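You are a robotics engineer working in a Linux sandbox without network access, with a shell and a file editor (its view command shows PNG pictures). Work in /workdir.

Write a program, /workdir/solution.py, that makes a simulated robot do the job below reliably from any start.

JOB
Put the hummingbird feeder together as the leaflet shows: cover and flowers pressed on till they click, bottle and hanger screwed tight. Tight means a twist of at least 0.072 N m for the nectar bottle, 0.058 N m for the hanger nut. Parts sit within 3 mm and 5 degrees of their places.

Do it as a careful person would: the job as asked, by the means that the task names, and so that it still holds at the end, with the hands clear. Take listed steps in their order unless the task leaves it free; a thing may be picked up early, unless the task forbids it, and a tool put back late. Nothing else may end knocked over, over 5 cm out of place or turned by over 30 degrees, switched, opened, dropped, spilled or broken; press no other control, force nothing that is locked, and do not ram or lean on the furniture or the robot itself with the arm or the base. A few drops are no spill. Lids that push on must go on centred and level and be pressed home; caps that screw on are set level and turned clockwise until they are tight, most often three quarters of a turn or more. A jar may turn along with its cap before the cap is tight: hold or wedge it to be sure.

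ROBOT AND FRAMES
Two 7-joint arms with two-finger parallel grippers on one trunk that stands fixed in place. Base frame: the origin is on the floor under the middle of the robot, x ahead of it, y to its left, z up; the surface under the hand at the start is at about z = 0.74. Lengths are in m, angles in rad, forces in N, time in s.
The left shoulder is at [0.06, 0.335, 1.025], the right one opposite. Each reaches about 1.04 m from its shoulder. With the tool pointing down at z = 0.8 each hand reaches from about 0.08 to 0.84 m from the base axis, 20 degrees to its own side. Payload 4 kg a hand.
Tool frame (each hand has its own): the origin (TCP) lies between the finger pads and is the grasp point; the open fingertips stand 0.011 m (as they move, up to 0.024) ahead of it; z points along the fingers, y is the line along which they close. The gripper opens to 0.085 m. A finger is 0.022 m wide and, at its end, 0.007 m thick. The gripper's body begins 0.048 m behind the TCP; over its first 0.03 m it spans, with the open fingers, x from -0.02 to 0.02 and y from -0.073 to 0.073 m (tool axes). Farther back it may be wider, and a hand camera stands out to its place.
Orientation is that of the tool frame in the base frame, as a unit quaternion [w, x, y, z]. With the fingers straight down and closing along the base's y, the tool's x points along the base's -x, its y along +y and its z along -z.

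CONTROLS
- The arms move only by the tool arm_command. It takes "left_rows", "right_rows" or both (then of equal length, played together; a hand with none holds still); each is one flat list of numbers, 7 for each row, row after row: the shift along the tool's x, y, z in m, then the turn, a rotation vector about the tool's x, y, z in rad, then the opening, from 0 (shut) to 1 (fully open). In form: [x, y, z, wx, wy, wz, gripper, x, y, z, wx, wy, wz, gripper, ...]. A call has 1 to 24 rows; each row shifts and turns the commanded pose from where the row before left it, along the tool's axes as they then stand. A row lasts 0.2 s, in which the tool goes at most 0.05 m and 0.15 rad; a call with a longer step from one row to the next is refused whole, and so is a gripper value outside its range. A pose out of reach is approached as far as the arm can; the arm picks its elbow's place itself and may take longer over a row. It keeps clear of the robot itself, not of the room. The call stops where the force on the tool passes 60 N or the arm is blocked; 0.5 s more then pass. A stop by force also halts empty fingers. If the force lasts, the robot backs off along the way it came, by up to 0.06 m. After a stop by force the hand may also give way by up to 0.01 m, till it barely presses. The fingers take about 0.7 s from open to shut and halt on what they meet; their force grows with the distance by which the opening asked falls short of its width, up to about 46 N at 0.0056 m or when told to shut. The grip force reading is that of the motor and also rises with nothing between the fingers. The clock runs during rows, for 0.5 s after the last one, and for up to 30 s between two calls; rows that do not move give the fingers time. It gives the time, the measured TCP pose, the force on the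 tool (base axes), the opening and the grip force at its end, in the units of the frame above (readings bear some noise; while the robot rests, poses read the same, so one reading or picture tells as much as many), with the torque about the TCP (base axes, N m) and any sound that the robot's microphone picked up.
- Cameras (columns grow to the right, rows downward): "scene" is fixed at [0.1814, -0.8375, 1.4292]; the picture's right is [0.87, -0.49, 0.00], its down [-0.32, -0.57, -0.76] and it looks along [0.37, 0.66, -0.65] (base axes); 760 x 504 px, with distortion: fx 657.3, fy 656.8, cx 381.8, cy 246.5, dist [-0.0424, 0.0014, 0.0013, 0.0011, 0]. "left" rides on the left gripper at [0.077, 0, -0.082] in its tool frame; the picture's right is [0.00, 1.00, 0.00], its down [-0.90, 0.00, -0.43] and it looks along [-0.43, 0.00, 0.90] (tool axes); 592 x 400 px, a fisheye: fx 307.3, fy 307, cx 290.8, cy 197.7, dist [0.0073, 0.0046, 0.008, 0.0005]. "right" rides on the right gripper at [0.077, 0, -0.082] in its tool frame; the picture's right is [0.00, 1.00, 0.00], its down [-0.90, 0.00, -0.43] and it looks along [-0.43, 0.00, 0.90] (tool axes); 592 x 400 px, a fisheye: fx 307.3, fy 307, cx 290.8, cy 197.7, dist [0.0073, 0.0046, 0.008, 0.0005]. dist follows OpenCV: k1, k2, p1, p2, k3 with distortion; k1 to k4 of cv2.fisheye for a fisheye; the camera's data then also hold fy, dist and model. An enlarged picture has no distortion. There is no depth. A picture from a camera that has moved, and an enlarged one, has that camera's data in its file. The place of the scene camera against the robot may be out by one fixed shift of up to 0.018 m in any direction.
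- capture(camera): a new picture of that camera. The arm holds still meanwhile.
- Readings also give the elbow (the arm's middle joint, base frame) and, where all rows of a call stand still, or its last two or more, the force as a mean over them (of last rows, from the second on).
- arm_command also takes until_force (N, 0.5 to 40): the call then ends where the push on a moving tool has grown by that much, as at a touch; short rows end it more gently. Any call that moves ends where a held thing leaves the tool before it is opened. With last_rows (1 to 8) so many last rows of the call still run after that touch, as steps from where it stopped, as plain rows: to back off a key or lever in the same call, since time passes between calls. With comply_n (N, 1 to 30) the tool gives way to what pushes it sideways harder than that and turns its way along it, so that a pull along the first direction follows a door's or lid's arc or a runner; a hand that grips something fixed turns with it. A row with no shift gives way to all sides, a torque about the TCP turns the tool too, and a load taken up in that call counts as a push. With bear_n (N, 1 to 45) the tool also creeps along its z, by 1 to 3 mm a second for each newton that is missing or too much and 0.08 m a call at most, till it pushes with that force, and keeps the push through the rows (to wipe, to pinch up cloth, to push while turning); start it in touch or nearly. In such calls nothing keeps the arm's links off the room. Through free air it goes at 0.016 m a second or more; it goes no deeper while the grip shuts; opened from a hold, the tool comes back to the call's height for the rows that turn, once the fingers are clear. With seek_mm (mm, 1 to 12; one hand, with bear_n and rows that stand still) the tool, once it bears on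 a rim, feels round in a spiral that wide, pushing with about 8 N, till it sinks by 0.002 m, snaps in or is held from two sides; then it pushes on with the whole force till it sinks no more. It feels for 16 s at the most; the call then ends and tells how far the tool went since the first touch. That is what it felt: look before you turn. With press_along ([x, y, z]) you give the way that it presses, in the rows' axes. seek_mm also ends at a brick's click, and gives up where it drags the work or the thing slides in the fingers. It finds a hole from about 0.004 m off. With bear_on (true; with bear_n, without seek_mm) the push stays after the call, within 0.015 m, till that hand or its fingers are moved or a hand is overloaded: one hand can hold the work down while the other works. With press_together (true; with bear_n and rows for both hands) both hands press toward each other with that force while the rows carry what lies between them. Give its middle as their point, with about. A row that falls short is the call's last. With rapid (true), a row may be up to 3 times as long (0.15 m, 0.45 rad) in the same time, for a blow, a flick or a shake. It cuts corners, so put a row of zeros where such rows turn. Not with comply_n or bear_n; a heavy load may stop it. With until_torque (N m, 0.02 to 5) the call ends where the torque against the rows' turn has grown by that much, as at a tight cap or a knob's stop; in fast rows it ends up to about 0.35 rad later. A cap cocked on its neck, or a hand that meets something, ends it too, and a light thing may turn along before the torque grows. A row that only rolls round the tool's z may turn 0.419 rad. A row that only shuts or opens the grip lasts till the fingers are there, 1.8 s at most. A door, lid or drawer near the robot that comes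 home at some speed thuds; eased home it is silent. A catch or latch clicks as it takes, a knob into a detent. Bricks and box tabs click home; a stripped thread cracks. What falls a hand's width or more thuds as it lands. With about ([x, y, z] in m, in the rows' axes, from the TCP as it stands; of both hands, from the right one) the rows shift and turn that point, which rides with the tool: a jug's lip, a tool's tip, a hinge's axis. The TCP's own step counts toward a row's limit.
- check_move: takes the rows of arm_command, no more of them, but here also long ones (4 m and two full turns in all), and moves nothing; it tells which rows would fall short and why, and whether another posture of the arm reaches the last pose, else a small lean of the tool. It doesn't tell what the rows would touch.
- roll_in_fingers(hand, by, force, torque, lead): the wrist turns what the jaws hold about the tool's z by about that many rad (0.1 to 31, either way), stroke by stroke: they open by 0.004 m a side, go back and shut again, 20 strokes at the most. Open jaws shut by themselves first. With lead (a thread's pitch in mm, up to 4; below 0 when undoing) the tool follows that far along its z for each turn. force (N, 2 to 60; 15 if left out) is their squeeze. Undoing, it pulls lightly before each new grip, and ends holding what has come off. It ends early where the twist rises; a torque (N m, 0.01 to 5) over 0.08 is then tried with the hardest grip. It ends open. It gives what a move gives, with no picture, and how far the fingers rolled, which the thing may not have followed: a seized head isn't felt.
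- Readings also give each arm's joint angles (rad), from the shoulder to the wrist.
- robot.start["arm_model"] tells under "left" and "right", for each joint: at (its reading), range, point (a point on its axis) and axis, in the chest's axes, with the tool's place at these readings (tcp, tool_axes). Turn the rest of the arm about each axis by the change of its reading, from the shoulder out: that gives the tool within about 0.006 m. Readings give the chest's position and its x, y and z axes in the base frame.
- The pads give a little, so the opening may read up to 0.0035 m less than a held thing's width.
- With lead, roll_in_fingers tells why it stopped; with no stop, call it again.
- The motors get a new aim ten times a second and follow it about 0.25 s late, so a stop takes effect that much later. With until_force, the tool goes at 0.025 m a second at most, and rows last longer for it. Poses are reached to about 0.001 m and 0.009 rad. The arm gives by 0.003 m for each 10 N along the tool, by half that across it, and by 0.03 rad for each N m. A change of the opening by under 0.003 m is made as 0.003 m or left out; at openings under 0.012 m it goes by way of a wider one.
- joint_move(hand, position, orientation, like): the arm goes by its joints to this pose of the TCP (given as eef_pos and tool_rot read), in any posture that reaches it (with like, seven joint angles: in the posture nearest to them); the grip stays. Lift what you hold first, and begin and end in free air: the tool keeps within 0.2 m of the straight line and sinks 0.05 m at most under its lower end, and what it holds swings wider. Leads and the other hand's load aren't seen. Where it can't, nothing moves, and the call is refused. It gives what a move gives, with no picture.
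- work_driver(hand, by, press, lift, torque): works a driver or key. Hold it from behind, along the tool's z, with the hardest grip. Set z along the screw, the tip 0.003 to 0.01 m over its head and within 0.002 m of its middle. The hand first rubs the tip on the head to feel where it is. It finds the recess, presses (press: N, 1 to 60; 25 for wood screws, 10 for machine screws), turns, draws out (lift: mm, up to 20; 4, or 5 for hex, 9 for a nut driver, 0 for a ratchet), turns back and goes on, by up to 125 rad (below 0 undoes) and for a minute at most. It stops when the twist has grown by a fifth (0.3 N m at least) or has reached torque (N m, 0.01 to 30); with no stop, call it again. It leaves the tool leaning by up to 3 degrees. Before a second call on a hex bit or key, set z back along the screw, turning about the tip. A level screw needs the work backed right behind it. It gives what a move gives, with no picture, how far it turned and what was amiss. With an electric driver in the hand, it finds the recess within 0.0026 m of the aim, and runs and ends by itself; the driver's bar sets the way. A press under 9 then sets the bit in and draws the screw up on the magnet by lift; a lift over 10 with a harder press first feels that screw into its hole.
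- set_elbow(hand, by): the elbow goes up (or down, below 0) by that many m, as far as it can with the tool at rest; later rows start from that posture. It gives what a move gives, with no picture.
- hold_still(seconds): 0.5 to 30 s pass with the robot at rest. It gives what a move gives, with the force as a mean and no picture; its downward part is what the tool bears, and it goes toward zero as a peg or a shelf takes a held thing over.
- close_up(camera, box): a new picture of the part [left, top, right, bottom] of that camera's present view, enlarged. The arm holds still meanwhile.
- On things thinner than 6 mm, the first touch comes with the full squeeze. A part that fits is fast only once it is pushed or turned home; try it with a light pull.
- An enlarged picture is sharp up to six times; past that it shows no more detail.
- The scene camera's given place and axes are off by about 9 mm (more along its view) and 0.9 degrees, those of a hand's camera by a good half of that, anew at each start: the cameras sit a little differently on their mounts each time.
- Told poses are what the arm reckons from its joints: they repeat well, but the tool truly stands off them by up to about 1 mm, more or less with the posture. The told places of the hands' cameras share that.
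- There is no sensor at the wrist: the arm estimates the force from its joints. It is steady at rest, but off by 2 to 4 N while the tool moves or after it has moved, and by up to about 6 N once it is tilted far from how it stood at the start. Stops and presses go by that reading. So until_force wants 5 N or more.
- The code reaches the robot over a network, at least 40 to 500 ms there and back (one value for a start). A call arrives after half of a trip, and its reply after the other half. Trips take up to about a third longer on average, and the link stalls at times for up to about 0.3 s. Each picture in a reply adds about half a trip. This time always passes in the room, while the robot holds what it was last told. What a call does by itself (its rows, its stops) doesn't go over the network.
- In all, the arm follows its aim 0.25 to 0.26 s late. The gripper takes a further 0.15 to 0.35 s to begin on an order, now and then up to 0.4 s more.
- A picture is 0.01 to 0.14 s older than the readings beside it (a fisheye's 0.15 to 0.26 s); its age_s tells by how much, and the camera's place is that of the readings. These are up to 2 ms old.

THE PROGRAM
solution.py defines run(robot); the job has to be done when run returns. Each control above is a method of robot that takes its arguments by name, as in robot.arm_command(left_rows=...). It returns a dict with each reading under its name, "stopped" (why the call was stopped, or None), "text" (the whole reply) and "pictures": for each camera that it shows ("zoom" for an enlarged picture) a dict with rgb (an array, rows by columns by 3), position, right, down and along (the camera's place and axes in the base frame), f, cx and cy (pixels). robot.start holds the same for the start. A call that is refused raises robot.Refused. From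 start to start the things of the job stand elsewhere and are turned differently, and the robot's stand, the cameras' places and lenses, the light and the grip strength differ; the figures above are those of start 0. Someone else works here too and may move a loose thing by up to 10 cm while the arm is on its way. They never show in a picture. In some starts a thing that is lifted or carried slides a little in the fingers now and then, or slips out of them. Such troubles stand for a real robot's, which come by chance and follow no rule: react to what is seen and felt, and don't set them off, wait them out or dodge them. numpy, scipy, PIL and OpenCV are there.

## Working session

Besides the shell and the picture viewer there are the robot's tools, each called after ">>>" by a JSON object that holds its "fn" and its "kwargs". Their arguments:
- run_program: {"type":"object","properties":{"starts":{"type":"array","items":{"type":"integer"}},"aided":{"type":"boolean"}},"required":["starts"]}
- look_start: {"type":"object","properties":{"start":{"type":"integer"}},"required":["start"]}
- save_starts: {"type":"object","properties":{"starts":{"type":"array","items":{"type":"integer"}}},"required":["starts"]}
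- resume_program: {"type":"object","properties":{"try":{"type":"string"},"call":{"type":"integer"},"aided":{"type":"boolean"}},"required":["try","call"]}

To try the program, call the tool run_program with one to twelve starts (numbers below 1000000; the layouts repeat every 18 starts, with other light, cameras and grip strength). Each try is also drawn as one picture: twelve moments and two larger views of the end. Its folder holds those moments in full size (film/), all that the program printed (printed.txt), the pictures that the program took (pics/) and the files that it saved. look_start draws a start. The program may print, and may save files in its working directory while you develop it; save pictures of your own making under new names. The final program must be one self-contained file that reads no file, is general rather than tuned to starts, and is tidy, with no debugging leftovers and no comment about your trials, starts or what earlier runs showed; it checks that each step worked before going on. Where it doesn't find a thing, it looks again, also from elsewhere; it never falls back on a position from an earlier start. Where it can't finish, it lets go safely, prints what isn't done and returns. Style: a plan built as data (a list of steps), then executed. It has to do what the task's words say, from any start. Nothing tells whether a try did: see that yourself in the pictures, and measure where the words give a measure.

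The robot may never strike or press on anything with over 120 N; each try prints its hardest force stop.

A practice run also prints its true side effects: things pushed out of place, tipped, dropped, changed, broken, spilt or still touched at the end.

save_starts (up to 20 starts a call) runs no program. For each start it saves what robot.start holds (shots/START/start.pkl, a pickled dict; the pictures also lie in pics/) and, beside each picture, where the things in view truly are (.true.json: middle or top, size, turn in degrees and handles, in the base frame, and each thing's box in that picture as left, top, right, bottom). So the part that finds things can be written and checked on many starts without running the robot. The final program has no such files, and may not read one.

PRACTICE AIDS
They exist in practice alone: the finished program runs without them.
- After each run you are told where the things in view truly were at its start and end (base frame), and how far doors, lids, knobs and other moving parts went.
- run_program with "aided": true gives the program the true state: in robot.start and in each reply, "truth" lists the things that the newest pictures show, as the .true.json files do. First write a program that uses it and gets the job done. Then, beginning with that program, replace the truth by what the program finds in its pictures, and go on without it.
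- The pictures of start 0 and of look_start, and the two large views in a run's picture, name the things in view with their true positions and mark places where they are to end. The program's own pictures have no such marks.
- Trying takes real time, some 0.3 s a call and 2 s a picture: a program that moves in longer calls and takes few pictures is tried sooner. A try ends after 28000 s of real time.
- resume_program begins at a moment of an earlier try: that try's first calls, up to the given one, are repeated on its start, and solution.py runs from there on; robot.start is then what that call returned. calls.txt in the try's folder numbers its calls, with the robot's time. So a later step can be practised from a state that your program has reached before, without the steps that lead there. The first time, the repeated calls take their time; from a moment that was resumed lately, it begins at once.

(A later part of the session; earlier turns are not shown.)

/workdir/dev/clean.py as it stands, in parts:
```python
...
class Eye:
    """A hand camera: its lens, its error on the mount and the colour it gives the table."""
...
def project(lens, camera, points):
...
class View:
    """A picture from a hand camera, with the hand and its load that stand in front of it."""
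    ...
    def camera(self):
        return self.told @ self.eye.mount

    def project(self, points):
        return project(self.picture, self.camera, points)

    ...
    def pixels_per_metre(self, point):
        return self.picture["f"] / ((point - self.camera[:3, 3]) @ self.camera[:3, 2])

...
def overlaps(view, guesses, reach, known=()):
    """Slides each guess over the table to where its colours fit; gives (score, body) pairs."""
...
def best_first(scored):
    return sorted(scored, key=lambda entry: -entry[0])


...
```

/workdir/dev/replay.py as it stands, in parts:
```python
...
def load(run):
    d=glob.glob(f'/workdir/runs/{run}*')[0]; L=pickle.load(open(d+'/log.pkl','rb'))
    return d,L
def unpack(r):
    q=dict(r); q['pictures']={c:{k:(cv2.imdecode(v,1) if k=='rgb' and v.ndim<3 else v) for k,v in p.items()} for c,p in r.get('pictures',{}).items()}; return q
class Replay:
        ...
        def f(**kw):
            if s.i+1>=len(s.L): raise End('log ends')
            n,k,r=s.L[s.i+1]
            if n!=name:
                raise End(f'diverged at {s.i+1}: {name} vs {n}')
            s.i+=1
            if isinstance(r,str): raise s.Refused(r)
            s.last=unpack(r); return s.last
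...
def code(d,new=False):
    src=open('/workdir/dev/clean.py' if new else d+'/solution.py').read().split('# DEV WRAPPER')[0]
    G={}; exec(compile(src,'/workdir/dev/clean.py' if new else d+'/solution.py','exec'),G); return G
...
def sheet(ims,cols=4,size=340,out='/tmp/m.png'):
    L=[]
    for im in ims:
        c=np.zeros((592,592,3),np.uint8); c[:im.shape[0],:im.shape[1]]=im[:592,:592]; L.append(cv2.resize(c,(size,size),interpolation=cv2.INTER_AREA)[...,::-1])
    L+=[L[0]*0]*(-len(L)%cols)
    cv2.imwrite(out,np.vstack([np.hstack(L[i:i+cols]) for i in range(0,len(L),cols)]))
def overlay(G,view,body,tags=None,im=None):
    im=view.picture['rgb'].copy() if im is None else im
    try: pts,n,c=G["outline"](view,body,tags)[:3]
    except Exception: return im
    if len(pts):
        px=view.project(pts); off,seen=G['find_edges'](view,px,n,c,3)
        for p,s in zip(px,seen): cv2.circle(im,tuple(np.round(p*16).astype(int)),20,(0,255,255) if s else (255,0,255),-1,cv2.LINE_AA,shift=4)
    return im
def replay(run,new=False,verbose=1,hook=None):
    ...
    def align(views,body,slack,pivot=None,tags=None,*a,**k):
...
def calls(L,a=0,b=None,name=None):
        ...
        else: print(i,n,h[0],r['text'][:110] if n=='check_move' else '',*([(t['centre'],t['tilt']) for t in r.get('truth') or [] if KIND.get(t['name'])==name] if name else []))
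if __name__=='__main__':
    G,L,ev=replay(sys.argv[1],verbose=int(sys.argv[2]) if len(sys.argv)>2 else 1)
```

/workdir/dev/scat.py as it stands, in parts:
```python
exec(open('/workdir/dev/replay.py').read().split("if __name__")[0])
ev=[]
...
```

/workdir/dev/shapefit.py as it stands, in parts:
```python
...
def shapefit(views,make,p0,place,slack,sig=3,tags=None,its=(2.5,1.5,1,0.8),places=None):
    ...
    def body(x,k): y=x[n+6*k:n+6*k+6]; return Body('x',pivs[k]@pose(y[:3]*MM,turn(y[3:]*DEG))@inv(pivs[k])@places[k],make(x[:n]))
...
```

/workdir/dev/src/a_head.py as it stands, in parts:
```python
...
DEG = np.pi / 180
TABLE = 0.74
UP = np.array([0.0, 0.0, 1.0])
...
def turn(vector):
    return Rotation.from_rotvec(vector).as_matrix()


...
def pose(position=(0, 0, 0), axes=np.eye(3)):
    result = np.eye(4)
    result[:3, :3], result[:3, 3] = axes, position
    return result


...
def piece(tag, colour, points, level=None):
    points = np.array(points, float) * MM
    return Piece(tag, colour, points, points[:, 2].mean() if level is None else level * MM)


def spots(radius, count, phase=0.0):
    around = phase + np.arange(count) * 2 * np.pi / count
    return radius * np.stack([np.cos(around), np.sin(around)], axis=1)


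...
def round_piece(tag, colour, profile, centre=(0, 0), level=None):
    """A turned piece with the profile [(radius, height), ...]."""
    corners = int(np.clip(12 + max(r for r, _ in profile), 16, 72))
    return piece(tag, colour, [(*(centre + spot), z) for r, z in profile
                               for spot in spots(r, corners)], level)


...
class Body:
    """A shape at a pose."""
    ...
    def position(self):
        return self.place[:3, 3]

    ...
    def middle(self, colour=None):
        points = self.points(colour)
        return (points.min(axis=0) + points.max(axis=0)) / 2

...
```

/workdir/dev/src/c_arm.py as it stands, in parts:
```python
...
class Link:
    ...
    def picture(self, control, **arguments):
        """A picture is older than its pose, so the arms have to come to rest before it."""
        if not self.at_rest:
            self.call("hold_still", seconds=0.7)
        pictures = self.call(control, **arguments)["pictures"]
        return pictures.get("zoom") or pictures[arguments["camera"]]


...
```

>>> {"fn": "run_program", "kwargs": {"starts": [1,5,6,10], "aided": true}}

```text
start 1: the program ran to its end; ended at 175 s after 150 calls; force stops 0; side effects: none; picture: runs/028_start1/film.png
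truly, at the start (base frame, m): feeder basin middle [0.662, -0.068, 0.754], turned -105.0 degrees; perch ring middle [0.653, 0.132, 0.747], turned 87.0 degrees; bottle seal middle [0.428, -0.251, 0.744], turned -72.0 degrees; rain guard middle [0.562, -0.494, 0.757], turned -126.0 degrees; ant moat middle [0.523, 0.129, 0.75], turned -9.0 degrees; basin cover middle [0.773, -0.244, 0.756], turned -99.0 degrees; feeder flower middle [0.475, -0.095, 0.751], turned -127.0 degrees; feeder flower middle [0.657, -0.376, 0.751], turned 100.0 degrees; feeder flower middle [0.453, -0.361, 0.751], turned -45.0 degrees; feeder flower middle [0.801, -0.378, 0.751], turned -94.0 degrees; feeder flower middle [0.529, -0.022, 0.751], turned 105.0 degrees; feeder flower middle [0.473, -0.033, 0.751], turned 18.0 degrees; nectar bottle middle [0.894, 0.178, 0.769], turned 12.0 degrees; hanger nut middle [0.606, 0.259, 0.748], turned -94.0 degrees; flower holder middle [0.535, -0.295, 0.749], turned -90.0 degrees
truly, at the end (base frame, m): feeder basin middle [0.662, -0.068, 0.754], turned -105.0 degrees; perch ring middle [0.653, 0.132, 0.747], turned 87.0 degrees; bottle seal middle [0.428, -0.251, 0.744], turned -72.0 degrees; rain guard middle [0.562, -0.494, 0.757], turned -126.0 degrees; ant moat middle [0.523, 0.129, 0.75], turned -9.0 degrees; basin cover middle [0.773, -0.244, 0.756], turned -99.0 degrees; feeder flower middle [0.475, -0.095, 0.751], turned -127.0 degrees; feeder flower middle [0.657, -0.376, 0.751], turned 100.0 degrees; feeder flower middle [0.453, -0.361, 0.751], turned -45.0 degrees; feeder flower middle [0.801, -0.378, 0.751], turned -94.0 degrees; feeder flower middle [0.529, -0.022, 0.751], turned 105.0 degrees; feeder flower middle [0.473, -0.033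, 0.751], turned 18.0 degrees; nectar bottle middle [0.894, 0.178, 0.769], turned 12.0 degrees; hanger nut middle [0.606, 0.259, 0.748], turned -94.0 degrees; flower holder middle [0.535, -0.295, 0.749], turned -90.0 degrees
basin: there is no room for the feeder
basin: there is no room for the feeder
basin: there is no room for the feeder
Not done: basin, ring, cover, flower, flower, flower, flower, flower, flower, seal, bottle, guard, moat, nut
calls 150 time 174.6

start 5: the program ran to its end; ended at 436 s after 319 calls; force stops 0; side effects: none; picture: runs/028_start5/film.png
truly, at the start (base frame, m): feeder basin middle [0.422, -0.031, 0.754], turned 88.0 degrees; perch ring middle [0.451, 0.191, 0.747], turned -7.0 degrees; bottle seal middle [0.573, 0.054, 0.744], turned 148.0 degrees; rain guard middle [0.594, -0.34, 0.757], turned 118.0 degrees; ant moat middle [0.367, 0.36, 0.75], turned -140.0 degrees; basin cover middle [0.584, -0.171, 0.756], turned -81.0 degrees; feeder flower middle [0.311, 0.094, 0.751], turned 4.0 degrees; feeder flower middle [0.573, -0.047, 0.751], turned 5.0 degrees; feeder flower middle [0.385, -0.31, 0.751], turned -86.0 degrees; feeder flower middle [0.649, -0.032, 0.751], turned -10.0 degrees; feeder flower middle [0.334, -0.357, 0.751], turned -66.0 degrees; feeder flower middle [0.701, -0.035, 0.751], turned -90.0 degrees; nectar bottle middle [0.643, 0.264, 0.769], turned -140.0 degrees; hanger nut middle [0.76, 0.321, 0.748], turned -93.0 degrees; flower holder middle [0.435, -0.195, 0.749], turned -90.0 degrees; leaflet middle [0.855, -0.026, 0.873], turned -85.0 degrees
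truly, at the end (base frame, m): feeder basin middle [0.418, -0.022, 0.754], turned 101.0 degrees; perch ring middle [0.418, -0.022, 0.753], turned -16.0 degrees; bottle seal middle [0.573, 0.054, 0.744], turned 148.0 degrees; rain guard middle [0.594, -0.34, 0.757], turned 118.0 degrees; ant moat middle [0.367, 0.36, 0.75], turned -140.0 degrees; basin cover middle [0.418, -0.022, 0.777], turned -76.0 degrees; feeder flower middle [0.407, 0.021, 0.772], turned 9.0 degrees; feeder flower middle [0.429, -0.066, 0.772], turned 8.0 degrees; feeder flower middle [0.461, -0.035, 0.772], turned -108.0 degrees; feeder flower middle [0.45, 0.009, 0.772], turned -22.0 degrees; feeder flower middle [0.317, -0.107, 0.751], turned 158.0 degrees; feeder flower middle [0.386, -0.054, 0.772], turned -94.0 degrees; nectar bottle middle [0.643, 0.264, 0.769], turned -140.0 degrees; hanger nut middle [0.76, 0.321, 0.748], turned -93.0 degrees; flower holder middle [0.435, -0.195, 0.749], turned -90.0 degrees
flower: the part slipped out of the fingers
flower: no free way within reach
flower: no free way within reach
Not done: flower, seal, bottle, guard, moat, nut
calls 319 time 435.9

start 6: the program ran to its end; ended at 468 s after 287 calls; force stops 0; side effects: hum seal is still touched; picture: runs/028_start6/film.png
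truly, at the start (base frame, m): feeder basin middle [0.549, 0.013, 0.754], turned 31.0 degrees; perch ring middle [0.697, 0.312, 0.747], turned -47.0 degrees; bottle seal middle [0.532, 0.397, 0.744], turned 116.0 degrees; rain guard middle [0.73, -0.385, 0.757], turned -102.0 degrees; ant moat middle [0.508, 0.206, 0.75], turned 157.0 degrees; basin cover middle [0.732, -0.123, 0.756], turned -90.0 degrees; feeder flower middle [0.508, -0.339, 0.751], turned 91.0 degrees; feeder flower middle [0.776, -0.227, 0.751], turned -88.0 degrees; feeder flower middle [0.439, -0.21, 0.751], turned 168.0 degrees; feeder flower middle [0.748, -0.014, 0.751], turned -10.0 degrees; feeder flower middle [0.613, -0.334, 0.751], turned -179.0 degrees; feeder flower middle [0.688, 0.035, 0.751], turned 78.0 degrees; nectar bottle middle [0.804, 0.376, 0.769], turned 29.0 degrees; hanger nut middle [0.501, 0.303, 0.748], turned 109.0 degrees; flower holder middle [0.535, -0.195, 0.749], turned -90.0 degrees
truly, at the end (base frame, m): feeder basin middle [0.554, 0.013, 0.754], turned 31.0 degrees; perch ring middle [0.555, 0.013, 0.753], turned -49.0 degrees; bottle seal middle [0.553, 0.031, 0.814], turned 115.0 degrees; rain guard middle [0.73, -0.385, 0.757], turned -102.0 degrees; ant moat middle [0.508, 0.206, 0.75], turned 157.0 degrees; basin cover middle [0.554, 0.013, 0.777], turned -89.0 degrees; feeder flower middle [0.553, 0.058, 0.772], turned 96.0 degrees; feeder flower middle [0.515, -0.01, 0.772], turned -63.0 degrees; feeder flower middle [0.554, -0.032, 0.772], turned 162.0 degrees; feeder flower middle [0.514, 0.035, 0.772], turned -5.0 degrees; feeder flower middle [0.592, 0.036, 0.772], turned 179.0 degrees; feeder flower middle [0.593, -0.009, 0.772], turned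 82.0 degrees; nectar bottle middle [0.8, 0.388, 0.769], turned 109.0 degrees; hanger nut middle [0.501, 0.303, 0.748], turned 109.0 degrees; flower holder middle [0.535, -0.195, 0.749], turned -90.0 degrees; leaflet middle [0.961, -0.069, 0.873], turned -99.0 degrees
seal: the seal does not go in
seal: no free way within reach
seal: no free way within reach
while clearing the hands: no free way within reach
Not done: seal, bottle, guard, moat, nut
calls 287 time 467.5

start 10: the program ran to its end; ended at 439 s after 335 calls; force stops 0; side effects: none; picture: runs/028_start10/film.png
truly, at the start (base frame, m): feeder basin middle [0.609, 0.031, 0.754], turned -120.0 degrees; perch ring middle [0.638, 0.26, 0.747], turned -175.0 degrees; bottle seal middle [0.44, 0.19, 0.744], turned 176.0 degrees; rain guard middle [0.699, -0.326, 0.757], turned -121.0 degrees; ant moat middle [0.717, 0.407, 0.75], turned -36.0 degrees; basin cover middle [0.633, -0.158, 0.756], turned -99.0 degrees; feeder flower middle [0.44, 0.193, 0.751], turned -12.0 degrees; feeder flower middle [0.414, -0.073, 0.751], turned 42.0 degrees; feeder flower middle [0.754, -0.107, 0.751], turned 112.0 degrees; feeder flower middle [0.739, -0.009, 0.751], turned 43.0 degrees; feeder flower middle [0.541, -0.317, 0.751], turned -78.0 degrees; feeder flower middle [0.452, 0.061, 0.751], turned 0.0 degrees; nectar bottle middle [0.502, 0.466, 0.769], turned -51.0 degrees; hanger nut middle [0.493, 0.247, 0.748], turned 16.0 degrees; flower holder middle [0.485, -0.195, 0.749], turned -90.0 degrees
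truly, at the end (base frame, m): feeder basin middle [0.603, 0.019, 0.754], turned -120.0 degrees; perch ring middle [0.602, 0.019, 0.753], turned 175.0 degrees; bottle seal middle [0.44, 0.19, 0.744], turned 176.0 degrees; rain guard middle [0.699, -0.326, 0.757], turned -121.0 degrees; ant moat middle [0.717, 0.407, 0.75], turned -36.0 degrees; basin cover middle [0.603, 0.019, 0.777], turned -105.0 degrees; feeder flower middle [0.44, 0.193, 0.751], turned -12.0 degrees; feeder flower middle [0.56, 0.007, 0.772], turned 51.0 degrees; feeder flower middle [0.647, 0.03, 0.772], turned 109.0 degrees; feeder flower middle [0.615, 0.062, 0.772], turned 51.0 degrees; feeder flower middle [0.541, -0.317, 0.751], turned -78.0 degrees; feeder flower middle [0.591, -0.025, 0.772], turned -6.0 degrees; nectar bottle middle [0.502, 0.466, 0.769], turned -51.0 degrees; hanger nut middle [0.493, 0.247, 0.748], turned 16.0 degrees; flower holder middle [0.485, -0.195, 0.749], turned -90.0 degrees
flower: the flower is no longer where it was
flower: no free way within reach
flower: no free way within reach
flower: no free way within reach
Not done: flower, flower, seal, bottle, guard, moat, nut
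calls 335 time 438.7
```

```bash
cd /workdir; cat > /tmp/a.py <<'E'
exec(open('/workdir/dev/replay.py').read().split("if __name__")[0])
import traceback
def hook(G,rp):
    class S(G['Setback']):
        def __init__(s,*a):
            super().__init__(*a); print('   at',rp.i,[f.name for f in traceback.extract_stack()[-7:-1]])
    old=G['Setback']; G['Setback']=S
for run in ('028_start5','028_start6','028_start10'):
    print(run); G,L,ev=replay(run,verbose=0,hook=hook)
    if run[-1]=='5': calls(L,255,275,'flower') if 0 else 0; [print(e['line']) for e in ev[-6:]]
    if run[-1]=='6':
        [print(e['line']) for e in ev[-8:]]; calls(L,258,288)
    if run[-1]=='0': [print(e['line']) for e in ev if e['kind']=='flower' and abs(e['m'].body.position[1]-0.19)<0.03][:1]
E
python /tmp/a.py | cut -c1-170
```

```text
028_start5
   at 255 ['work', 'snap', 'bring', 'insert', 'approach', 'move']
>>> [255] flower: the part slipped out of the fingers
   at 285 ['snap', 'bring', 'fetch', 'pick', 'reach_for', 'approach']
>>> [285] flower: no free way within reach
   at 315 ['snap', 'bring', 'fetch', 'pick', 'reach_for', 'approach']
>>> [315] flower: no free way within reach
log ends
309 examine flower [ 0.329 -0.089  0.754] tilt 99.2 moved [-0.5  0.4  2.1] fit 93/41 err [ 3.5 10.7  1.1] tilt 180
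309 examine flower [ 0.327 -0.104  0.741] tilt 44.8 moved [-2.6 -2.3 -2. ] fit 99/51 err [ 3.1  6.8 -1.8] tilt 180
309 examine flower [ 0.318 -0.093  0.74 ] tilt 0.0 moved [ 0.1  1.5 -0. ] fit 76/74 err [ 1.5 13.7  0.2] tilt 180
310 examine seal [0.572 0.053 0.74 ] tilt 0.0 moved [ 0.6 -0.6 -0. ] fit 188/0 err [-0.8 -0.7 -0. ] tilt 0
314 examine guard [ 0.593 -0.34   0.74 ] tilt 0.0 moved [0.6 0.4 0. ] fit 325/0 err [-0.9 -0.2  0. ] tilt 0
315 examine holder [ 0.434 -0.195  0.74 ] tilt 0.0 moved [-0.8 -0.1  0.1] fit 594/10 err [-0.6  0.3  0.1] tilt 0
028_start6
   at 284 ['replay', 'run', 'work', 'tamp', 'bring', 'insert']
>>> [284] seal: the seal does not go in
   at 285 ['run', 'work', 'take_stock', 'clear_hands', 'put_down', 'approach']
>>> [285] seal: no free way within reach
   at 286 ['run', 'work', 'take_stock', 'clear_hands', 'put_down', 'approach']
>>> [286] seal: no free way within reach
   at 287 ['run', 'work', 'take_stock', 'clear_hands', 'put_down', 'approach']
>>> [287] seal: no free way within reach
log ends
247 measure basin [0.555 0.011 0.741] tilt 0.0 moved [ 1.1 -0.3  0. ] fit 77/2 err [ 0.9 -1.6  0.7] tilt 0
258 inspect flower [0.554 0.057 0.761] tilt 0.0 moved [0.8 0.5 0. ] fit 117/0 err [ 0.4 -1.1  0.2] tilt 0
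263 locate seal [0.532 0.397 0.74 ] tilt 0.0 moved [-0.4  0.3 -0. ] fit 187/0 err [-0.4 -0.2 -0. ] tilt 0
271 measure seal [0.554 0.028 0.821] tilt 2.5 moved [ 2.8 -0.8 -3.3] fit 120/6 err [ 0.1 -2.5  2.8] tilt 0
271 measure basin [0.554 0.014 0.741] tilt 0.0 moved [-0.5  2.3  0.1] fit 98/-0 err [0.3 0.8 0.7] tilt 0
278 measure seal [0.555 0.027 0.822] tilt 3.5 moved [ 1.1 -0.3 -0.9] fit 112/10 err [ 0.  -3.7  4.7] tilt 1
278 measure seal [0.555 0.028 0.821] tilt 2.8 moved [ 0.4 -0.3 -0. ] fit 118/8 err [-0.  -3.   3.8] tilt 1
278 measure basin [0.555 0.014 0.741] tilt 0.0 moved [ 0.2 -0.1  0.1] fit 98/0 err [-0.5  0.7  0.8] tilt 0
258 close_up r 
260  r 16  381.3 -459.3 1059.7 F 0 0 2 w 34.7  
261  l 9  530.3 398.6 823.3 F 1 -1 -1 w 48.3  
263 close_up l 
265  l 2  531.9 397.2 824.5 F 2 -1 -2 w 48.3  
266  l 2 until_f=10 531.7 396.6 763.8 F 0 0 -1 w 48.3  
267  l 1  531.9 396.6 763.6 F 0 0 0 w 29.9  
269  l 12  554.6 31.9 841.2 F 2 0 -1 w 29.9  
271 close_up l 
272  l 3  553.5 15.4 817.1 F 3 0 -1 w 29.9  
273  l 1  555.3 15.7 817.8 F 2 0 -1 w 29.9  
274  l 1  553.6 15.4 817.5 F 2 0 -1 w 29.9  
275  l 7 until_f=6 554.0 15.4 817.0 F 2 1 0 w 30.3 touch 
276  l 2  554.7 31.1 841.4 F 1 -2 -3 w 29.9  
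278 close_up l 
279  l 3  553.8 16.1 817.1 F 0 0 -1 w 29.9  
280  l 1  554.5 15.5 817.3 F 0 0 -1 w 29.9  
281  l 1  554.5 15.5 817.2 F 0 0 -1 w 29.9  
282  l 7 until_f=6 554.9 15.4 816.9 F 0 0 0 w 29.9 touch 
283  l 8 bear_n=12 seek_mm=4 554.1 14.7 816.1 F 3 -1 4 w 27.5  
284  l 2  553.5 32.0 836.0 F 1 0 -2 w 27.5  
285  r 1  381.1 -460.1 1060.9 F 0 0 2 w 46.9  
286  r 1  381.1 -460.0 1060.8 F 0 0 2 w 58.8  
287  r 1  381.1 -460.0 1060.8 F 0 0 2 w 70.7  
028_start10
   at 219 ['work', 'snap', 'bring', 'fetch', 'pick', 'locate']
>>> [219] flower: the flower is no longer where it was
   at 272 ['snap', 'bring', 'fetch', 'pick', 'reach_for', 'approach']
>>> [272] flower: no free way within reach
   at 301 ['snap', 'bring', 'fetch', 'pick', 'reach_for', 'approach']
>>> [301] flower: no free way within reach
   at 331 ['snap', 'bring', 'fetch', 'pick', 'reach_for', 'approach']
>>> [331] flower: no free way within reach
log ends
26 examine flower [0.426 0.177 0.743] tilt 47.3 moved [ 0.4  1.4 -0.1] fit 66/39 err [ -8.2 -11.1  -0.3] tilt 43
26 examine flower [0.435 0.184 0.764] tilt 180.0 moved [-0.9  1.5  2.2] fit 56/35 err [-5.2 -9.3  2.2] tilt 43
26 examine flower [0.436 0.198 0.754] tilt 96.6 moved [1.1 0.4 2.1] fit 67/30 err [-4.5 -6.1  1.6] tilt 43
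26 examine flower [0.436 0.187 0.742] tilt 0.0 moved [0.2 1.5 2.4] fit 53/56 err [-4.4 -6.2  2.6] tilt 43
26 take_stock flower [0.439 0.187 0.762] tilt 180.0 moved [-1.3  1.3 -0. ] fit 52/39 err [-1.4 -5.7 -0. ] tilt 43
26 take_stock flower [0.43  0.181 0.742] tilt 47.8 moved [ 0.6  0.7 -1.4] fit 72/37 err [-3.9 -7.  -1.6] tilt 43
26 take_stock flower [0.44  0.202 0.753] tilt 98.6 moved [ 1.  -0.9  1.1] fit 64/33 err [-0.8 -1.7  0.2] tilt 43
26 take_stock flower [0.438 0.189 0.74 ] tilt 0.0 moved [ 0.5 -0.3 -0. ] fit 50/59 err [-1.7 -3.8  0.2] tilt 43
243 examine flower [0.441 0.186 0.762] tilt 180.0 moved [ 0.  -0.6 -0. ] fit 49/40 err [ 0.6 -7.3 -0. ] tilt 43
243 examine flower [0.44  0.202 0.752] tilt 96.3 moved [-2.  -0.7  0.6] fit 65/32 err [-0.6 -2.1  0.2] tilt 43
243 examine flower [0.43  0.181 0.742] tilt 47.6 moved [ 1.1  0.8 -1.4] fit 73/34 err [-3.6 -7.  -1.6] tilt 43
243 examine flower [0.439 0.189 0.74 ] tilt 0.0 moved [ 0.2 -1.1 -0. ] fit 53/56 err [-1.4 -3.8  0.2] tilt 43
295 examine flower [0.439 0.187 0.762] tilt 180.0 moved [-0.4  1.  -0. ] fit 49/40 err [-0.8 -5.5 -0. ] tilt 43
295 examine flower [0.43  0.181 0.742] tilt 47.9 moved [ 0.2  0.7 -1.4] fit 70/36 err [-3.6 -7.  -1.7] tilt 43
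295 examine flower [0.44  0.203 0.753] tilt 101.1 moved [ 0.5 -0.5  1.5] fit 66/30 err [-0.3 -1.3  0.1] tilt 43
295 examine flower [0.438 0.189 0.74 ] tilt 0.0 moved [ 0.2 -1.2 -0. ] fit 51/57 err [-1.5 -3.7  0.2] tilt 43
325 examine flower [0.441 0.186 0.762] tilt 180.0 moved [ 0.1 -0.5 -0. ] fit 50/38 err [ 0.6 -7.2 -0. ] tilt 43
325 examine flower [0.43  0.181 0.742] tilt 47.7 moved [ 1.1  0.8 -1.5] fit 73/33 err [-3.7 -7.  -1.7] tilt 43
325 examine flower [0.44  0.202 0.753] tilt 98.0 moved [ 0.7 -0.7  1.1] fit 57/39 err [-0.5 -1.7  0.3] tilt 43
325 examine flower [0.439 0.189 0.74 ] tilt 0.0 moved [ 0.2 -0.1 -0. ] fit 52/57 err [-1.4 -3.7  0.2] tilt 43
```

```bash
cd /workdir; cat > /tmp/a.py <<'E'
exec(open('/workdir/dev/replay.py').read().split("if __name__")[0])
ims=[]
def pic(L,n,crop=None):
    p=list(unpack(L[n][2])['pictures'].values())[0]; im=p['rgb'].copy()
    if crop: 
        h,w=im.shape[:2]; s=min(h,w)//4; im=cv2.resize(im[h//2-s:h//2+s,w//2-s:w//2+s],(592,592),interpolation=cv2.INTER_CUBIC)
    cv2.putText(im,str(n),(8,30),0,1,(255,255,255),2); ims.append(im)
d,L=load('028_start5'); pic(L,309,1)
G,L,ev=replay('028_start6',verbose=0)
for n in (271,278):
    e=[e for e in ev if e['n']==n and e['kind']=='seal'][-1]; v=e['views'][0]; v.screens=v.screens[:1]; ims.append(overlay(G,v,e['m'].body))
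print(L[271][2].get('truth') and [t for t in L[271][2]['truth'] if 'seal' in t['name']], L[266][2]['left_finger_force'],L[267][2]['left_finger_force'],L[269][2]['left_finger_force'])
G,L,ev=replay('028_start10',verbose=0)
pic(L,26,1); pic(L,219); pic(L,243,1)
[print(e['line']) for e in ev if e['n'] in(219,)]
calls(L,212,220)
print([t for t in L[219][2]['truth'] if 'flower' in t['name']][:2])
sheet(ims,3,450)
E
python /tmp/a.py | cut -c1-400
```

```text
>>> [284] seal: the seal does not go in
>>> [285] seal: no free way within reach
>>> [286] seal: no free way within reach
>>> [287] seal: no free way within reach
log ends
[{'name': 'bottle seal', 'centre': [0.554, 0.031, 0.822], 'size': [0.038, 0.038, 0.008], 'yaw': 116.0, 'tilt': 0, 'foot_top_z': [0.818, 0.826]}] 0.0 2.9 2.9
>>> [219] flower: the flower is no longer where it was
>>> [272] flower: no free way within reach
>>> [301] flower: no free way within reach
>>> [331] flower: no free way within reach
log ends
219 locate flower [ 0.757 -0.107  0.74 ] tilt 0.0 moved [0. 0. 0.] fit 0/106 err [ 111.  -136.7  -20.8] tilt 0
219 locate flower [ 0.757 -0.107  0.74 ] tilt 0.0 moved [0. 0. 0.] fit 0/106 err [ 111.  -136.7  -20.8] tilt 0
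212  r 1  641.4 29.2 797.9 F -1 -2 1 w 34.9  
213  r 2  630.4 25.7 846.9 F 2 -2 1 w 34.9  
215 close_up r 
217  r 6  740.8 -111.2 836.3 F 1 1 2 w 34.9  
219 close_up r 
[{'name': 'feeder flower', 'centre': [0.44, 0.193, 0.751], 'size': [0.024, 0.023, 0.022], 'yaw': -12.0, 'tilt': 43, 'foot_top_z': [0.734, 0.767]}, {'name': 'feeder flower', 'centre': [0.414, -0.073, 0.751], 'size': [0.024, 0.023, 0.022], 'yaw': 42.0, 'tilt': 0, 'foot_top_z': [0.74, 0.763]}]
```

View /tmp/m.png

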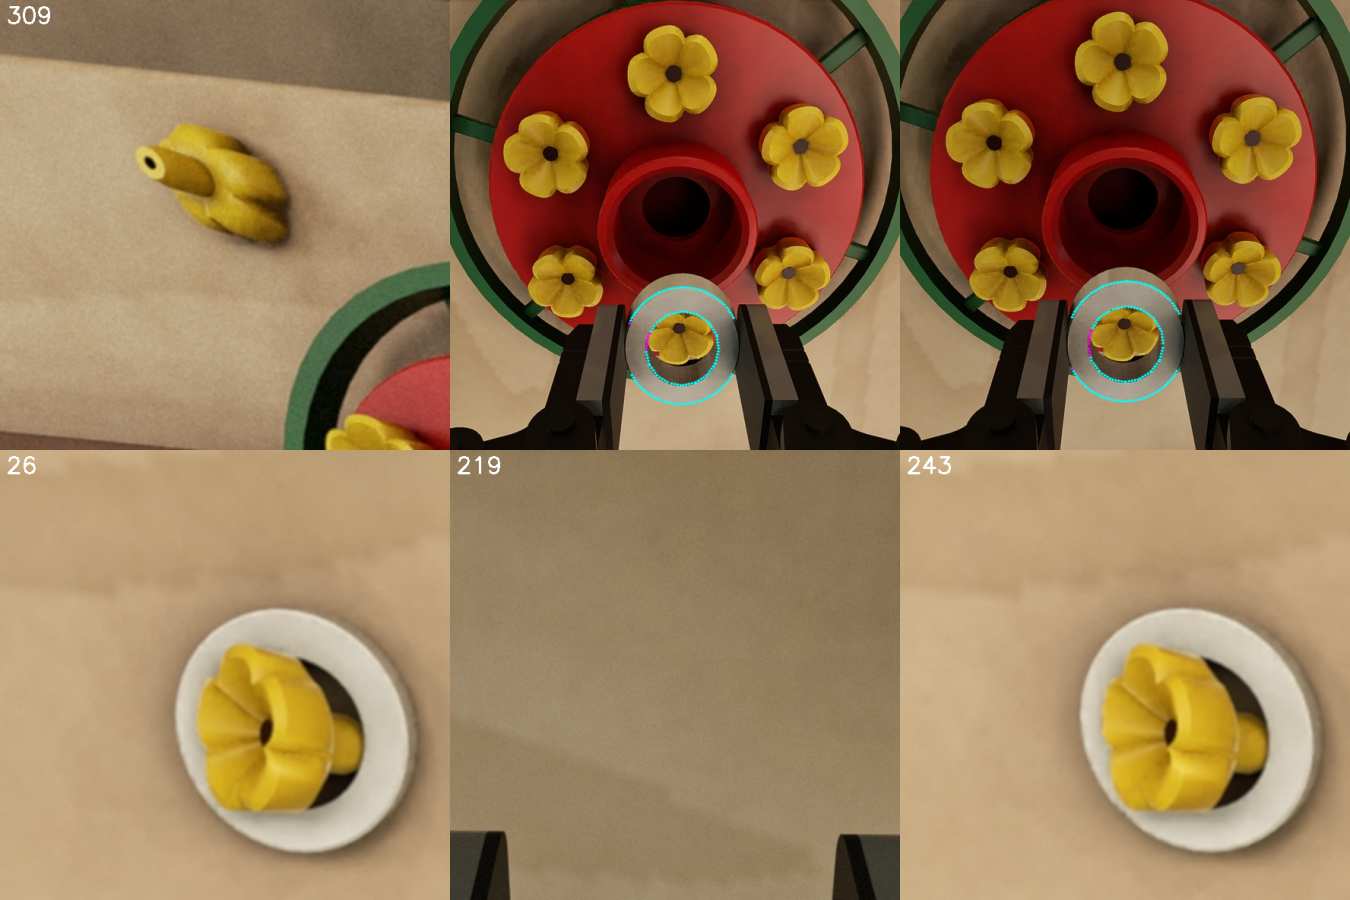

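```bash
cd /workdir; cat dev/shapefit.py | head -60; cat > /tmp/a.py <<'E'
exec(open('/workdir/dev/replay.py').read().split("if __name__")[0])
ims=[]; data=[]
for run in ('028_start5','028_start10','028_start6','027_start4'):
    G,L,ev=replay(run,verbose=0)
    seen=set()
    for e in ev:
        if e['kind']=='flower' and e['who'] in('examine','take_stock') :
            v=e['views'][0]; b=e['m'].body
            T=[t for t in L[v.n][2]['truth'] if 'flower' in t['name'] and 'holder' not in t['name']]
            if not T: continue
            t=min(T,key=lambda t:np.linalg.norm(t['centre']-b.middle()))
            if v.n in seen or np.linalg.norm(t['centre']-b.middle())>0.02: continue
            seen.add(v.n)
            ray=v.camera[:3,3]-t['centre']; sl=np.degrees(G['angle'](ray,G['UP']))
            if t['tilt']>5 or sl>38:
                px=v.project(np.array(t['centre'])); s=int(v.pixels_per_metre(np.array(t['centre']))*0.022)
                im=cv2.getRectSubPix(v.picture['rgb'],(2*s,2*s),tuple(map(float,px))); im=cv2.resize(im,(592,592),interpolation=cv2.INTER_CUBIC)
                cv2.putText(im,f"{run[4:]}:{v.n} {sl:.0f}",(8,40),0,1.3,(255,255,255),2); ims.append(im)
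                data.append(dict(picture=v.picture,mount=v.eye.mount,wood=v.eye.wood,t=t,name=f'{run}:{v.n}'))
pickle.dump(data,open('/tmp/flowers.pkl','wb')); print(len(data))
sheet(ims[:24],6,270)
E
python /tmp/a.py | tail -1
```

```text
exec(open('/workdir/dev/off.py').read())
from scipy.optimize import least_squares
def sd(hull,q):
    "signed distance (outside positive) of points to a convex polygon, by half planes"
    e=np.roll(hull,-1,0)-hull; L=norm(e,axis=1); k=L>1e-6; n=(e[k]/L[k,None])[:,::-1]*[1,-1]
    return ((q[:,None]-hull[k][None])*n[None]).sum(2).max(1)
def shapefit(views,make,p0,place,slack,sig=3,tags=None,its=(2.5,1.5,1,0.8),places=None):
    p0=np.array(p0,float); n=len(p0); sig=np.ones(n)*sig; u=np.array([MM]*3+[DEG]*3)
    places=places or [place]*len(views); x=np.concatenate([p0,np.zeros(6*len(views))]); pivs=[pose(Body('x',pl,make(p0)).middle()) for pl in places]; slack=np.tile(slack,len(views))
    def body(x,k): y=x[n+6*k:n+6*k+6]; return Body('x',pivs[k]@pose(y[:3]*MM,turn(y[3:]*DEG))@inv(pivs[k])@places[k],make(x[:n]))
    for reach in its:
        S=[]
        for k,v in enumerate(views):
            b=body(x,k); pts,nr,col=outline(v,b,tags); px=v.project(pts); sc=v.pixels_per_metre(b.middle())
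            off,seen=find_edges(v,px,nr,col,max(3,reach*MM*sc)); S.append((v,(px+off[:,None]*nr)[seen],col[seen],sc))
        def res(x):
            out=[]
            for k,(v,q,col,sc) in enumerate(S):
                b=body(x,k)
                H=[(p.colour,cv2.convexHull(v.project(apply(b.place,p.points)).astype(np.float32))[:,0].astype(float),v.project(apply(b.place,p.points))) for p in b.pieces]
                for c in sorted(set(col)):
                    qq=q[col==c]
                    D=np.min([sd(full[cv2.convexHull(full.astype(np.float32),returnPoints=False)[:,0]],qq) for cc,h,full in H if cc==c],0)
                    out.append(D/sc/MM)
            r=np.concatenate(out); r=np.sign(r)*0.25*np.sqrt(np.log1p((r/0.25)**2)); return np.concatenate([r,(x[:n]-p0)/sig*0.5,x[n:]/np.array(slack)*0.5])
        r=least_squares(res,x,x_scale='jac',jac=lambda x:np.stack([(res(x+0.02*e)-res(x-0.02*e))/0.04 for e in np.eye(len(x))],1),max_nfev=12); x=r.x
    print('params',np.round(x[:n],2).tolist(),'med',round(np.median(abs(r.fun)),3),[desc(body(x,k)) for k in range(len(views))])
    return [body(x,k) for k in range(len(views))]
P=pickle.load(open('/workdir/runs/004_start0/pics.pkl','rb'))
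S0=pickle.load(open('/workdir/shots/0/start.pkl','rb'))
eyes={h:mk_eye(S0['pictures'][h]) for h in('left','right')}
eyes['left'].mount=np.load('/tmp/ML.npy'); eyes['right'].mount=np.load('/tmp/MR.npy')
for e in eyes.values(): e.calibrated=True
V=[View(p[2],eyes[p[1]],0.085) for p in P]
24
```

View /tmp/m.png

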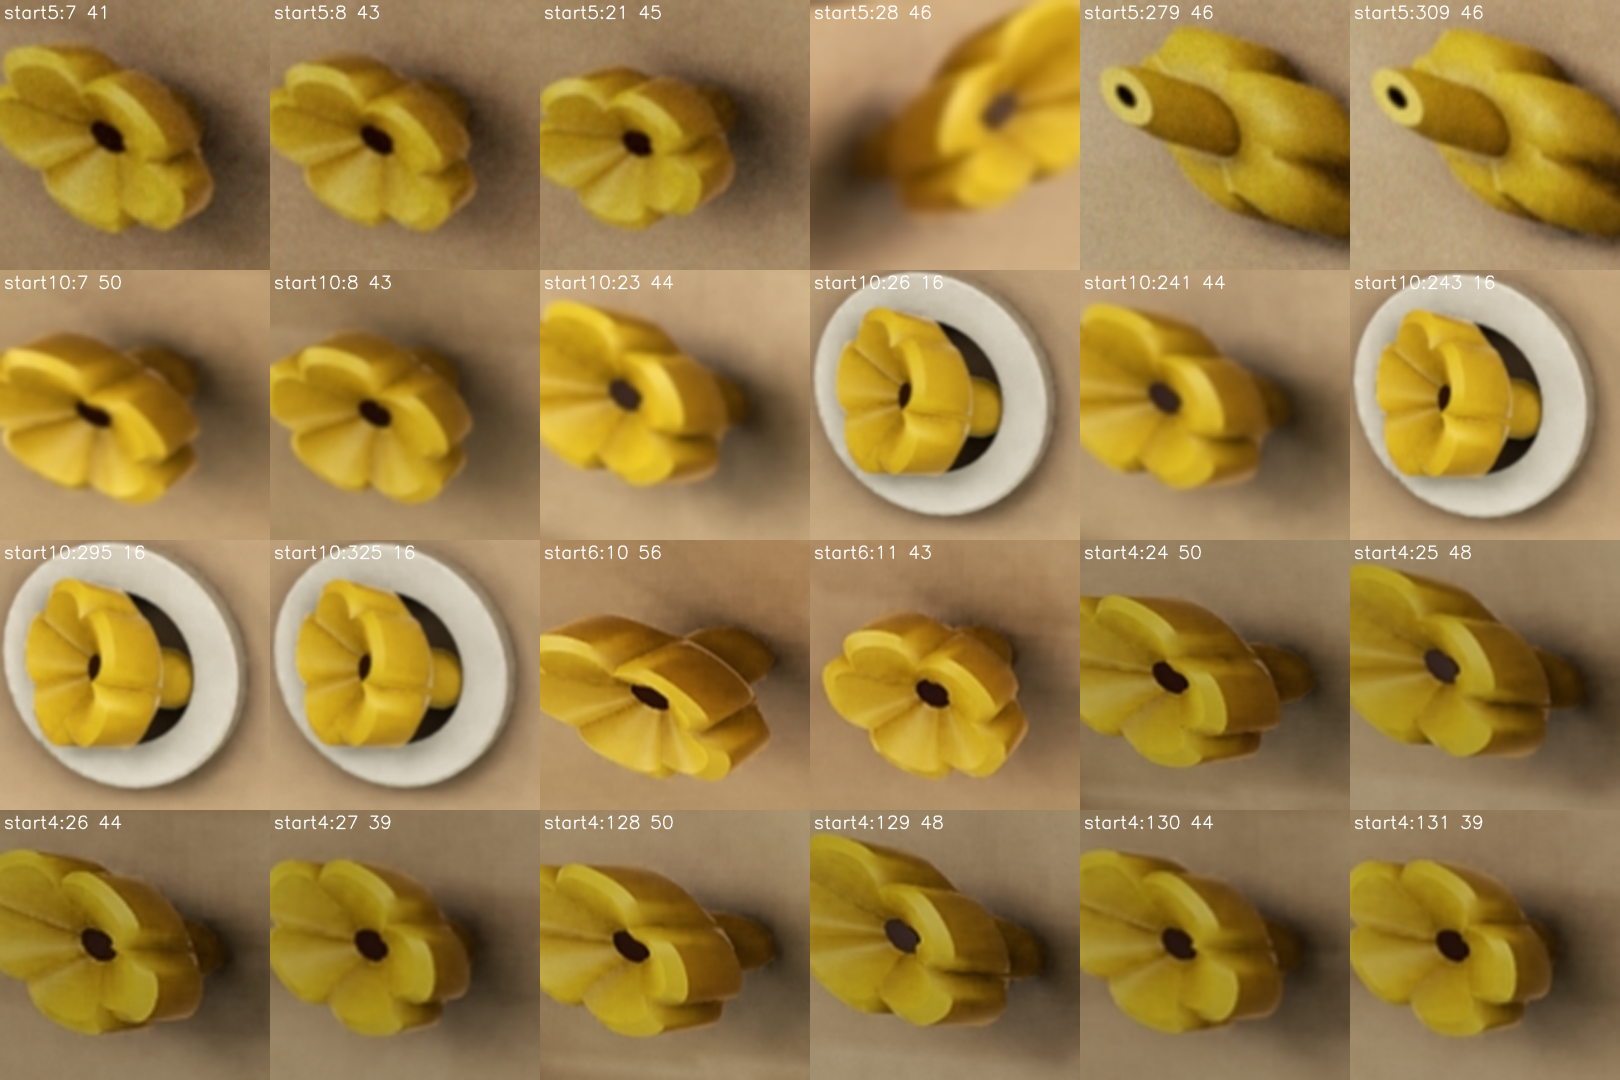

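```bash
cd /workdir; cat > /tmp/a.py <<'E'
exec(open('/workdir/dev/replay.py').read().split("if __name__")[0])
G=code('',True); globals().update({k:v for k,v in G.items() if k[0]!='_' and k not in('load','code','calls','show')})
src=open('/workdir/dev/shapefit.py').read(); exec(src[src.index('from scipy.opt'):src.index('P=pickle')])
def desc(b): return 'z %.1f tilt %.0f'%((b.position[2]-TABLE)*1e3,np.degrees(b.tilt))
D=pickle.load(open('/tmp/flowers.pkl','rb')); views=[]; places=[]
for d in D:
    if d['name'].split('_')[1] not in('start5:279','start10:26','start6:10','start4:24','start4:128','start10:7','start4:129','start10:23'): continue
    eye=Eye(d['picture']); eye.mount=d['mount']; eye.wood=d['wood']; eye.calibrated=True
    v=View(d['picture'],eye,0.085); t=d['t']; c=np.array(t['centre'])
    gs=[]
    for yaw in (range(0,360,10) if 5<t['tilt']<170 else [0]):
        for spin in range(0,72,8):
            R=turn(yaw*DEG*UP)@turn([t['tilt']*DEG,0,0])@turn(spin*DEG*UP); gs.append(Body('flower',pose(c-R@[0,0,0.0112],R)))
    b=best_first(overlaps(v,gs,0.003))[0][1]
    m=align([v],b,(3,3,0.3,1,1,8) if not 5<t['tilt']<170 else (3,3,0.3,5,5,8)); print(d['name'],round(m.found*1e3),round(m.missed*1e3),desc(m.body))
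    views.append(v); places.append(m.body.place)
def make(p):
    r0,r1,zs,zc,zl,cl,rl,zm,rm=p
    return [round_piece("flower","yellow",[(r0,0),(r1,zs),(r1,13.5)],level=11),
      *[piece("flower","yellow",[(*(c/6.9*cc+s),z) for cc,r,z in((2,2.8,zc),(cl,rl,zl),(6.9,rm,zm),(6.9,6.3,21.5),(6.9,5.5,22.2)) for s in spots(r,16)],level=19) for c in spots(6.9,5,18*DEG)],
      round_piece("dot","dark",[(2.53,16.4)],level=22)]
B=shapefit(views,make,[4,4.8,4,11,14,6,5.5,18,6.3],None,(1,1,0.2,1.5,1.5,5),sig=1.5,places=places,tags=('flower',),its=(2,1.2,0.8))
ims=[]
for v,b in zip(views,B):
    im=overlay(G,v,b); px=v.project(b.middle()); s=int(v.pixels_per_metre(b.middle())*0.028)
    ims.append(cv2.resize(cv2.getRectSubPix(im,(2*s,2*s),tuple(map(float,px))),(592,592),interpolation=cv2.INTER_CUBIC))
sheet(ims,4,400)
E
timeout 550 python /tmp/a.py
```

```text
028_start5:279 105 25 z 22.2 tilt 180
028_start10:7 112 20 z -0.2 tilt 1
028_start10:23 117 23 z -0.2 tilt 0
028_start10:26 93 18 z 3.0 tilt 44
028_start6:10 110 31 z -0.2 tilt 0
027_start4:24 133 12 z -0.2 tilt 0
027_start4:128 131 13 z -0.2 tilt 0
027_start4:129 128 20 z -0.2 tilt 0
params [3.99, 4.36, 4.12, 11.0, 12.56, 5.19, 6.8, 18.49, 6.06] med 0.124 ['z 22.2 tilt 178', 'z -0.2 tilt 2', 'z -0.2 tilt 1', 'z 2.9 tilt 44', 'z -0.2 tilt 1', 'z -0.2 tilt 1', 'z -0.2 tilt 1', 'z -0.2 tilt 1']
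```

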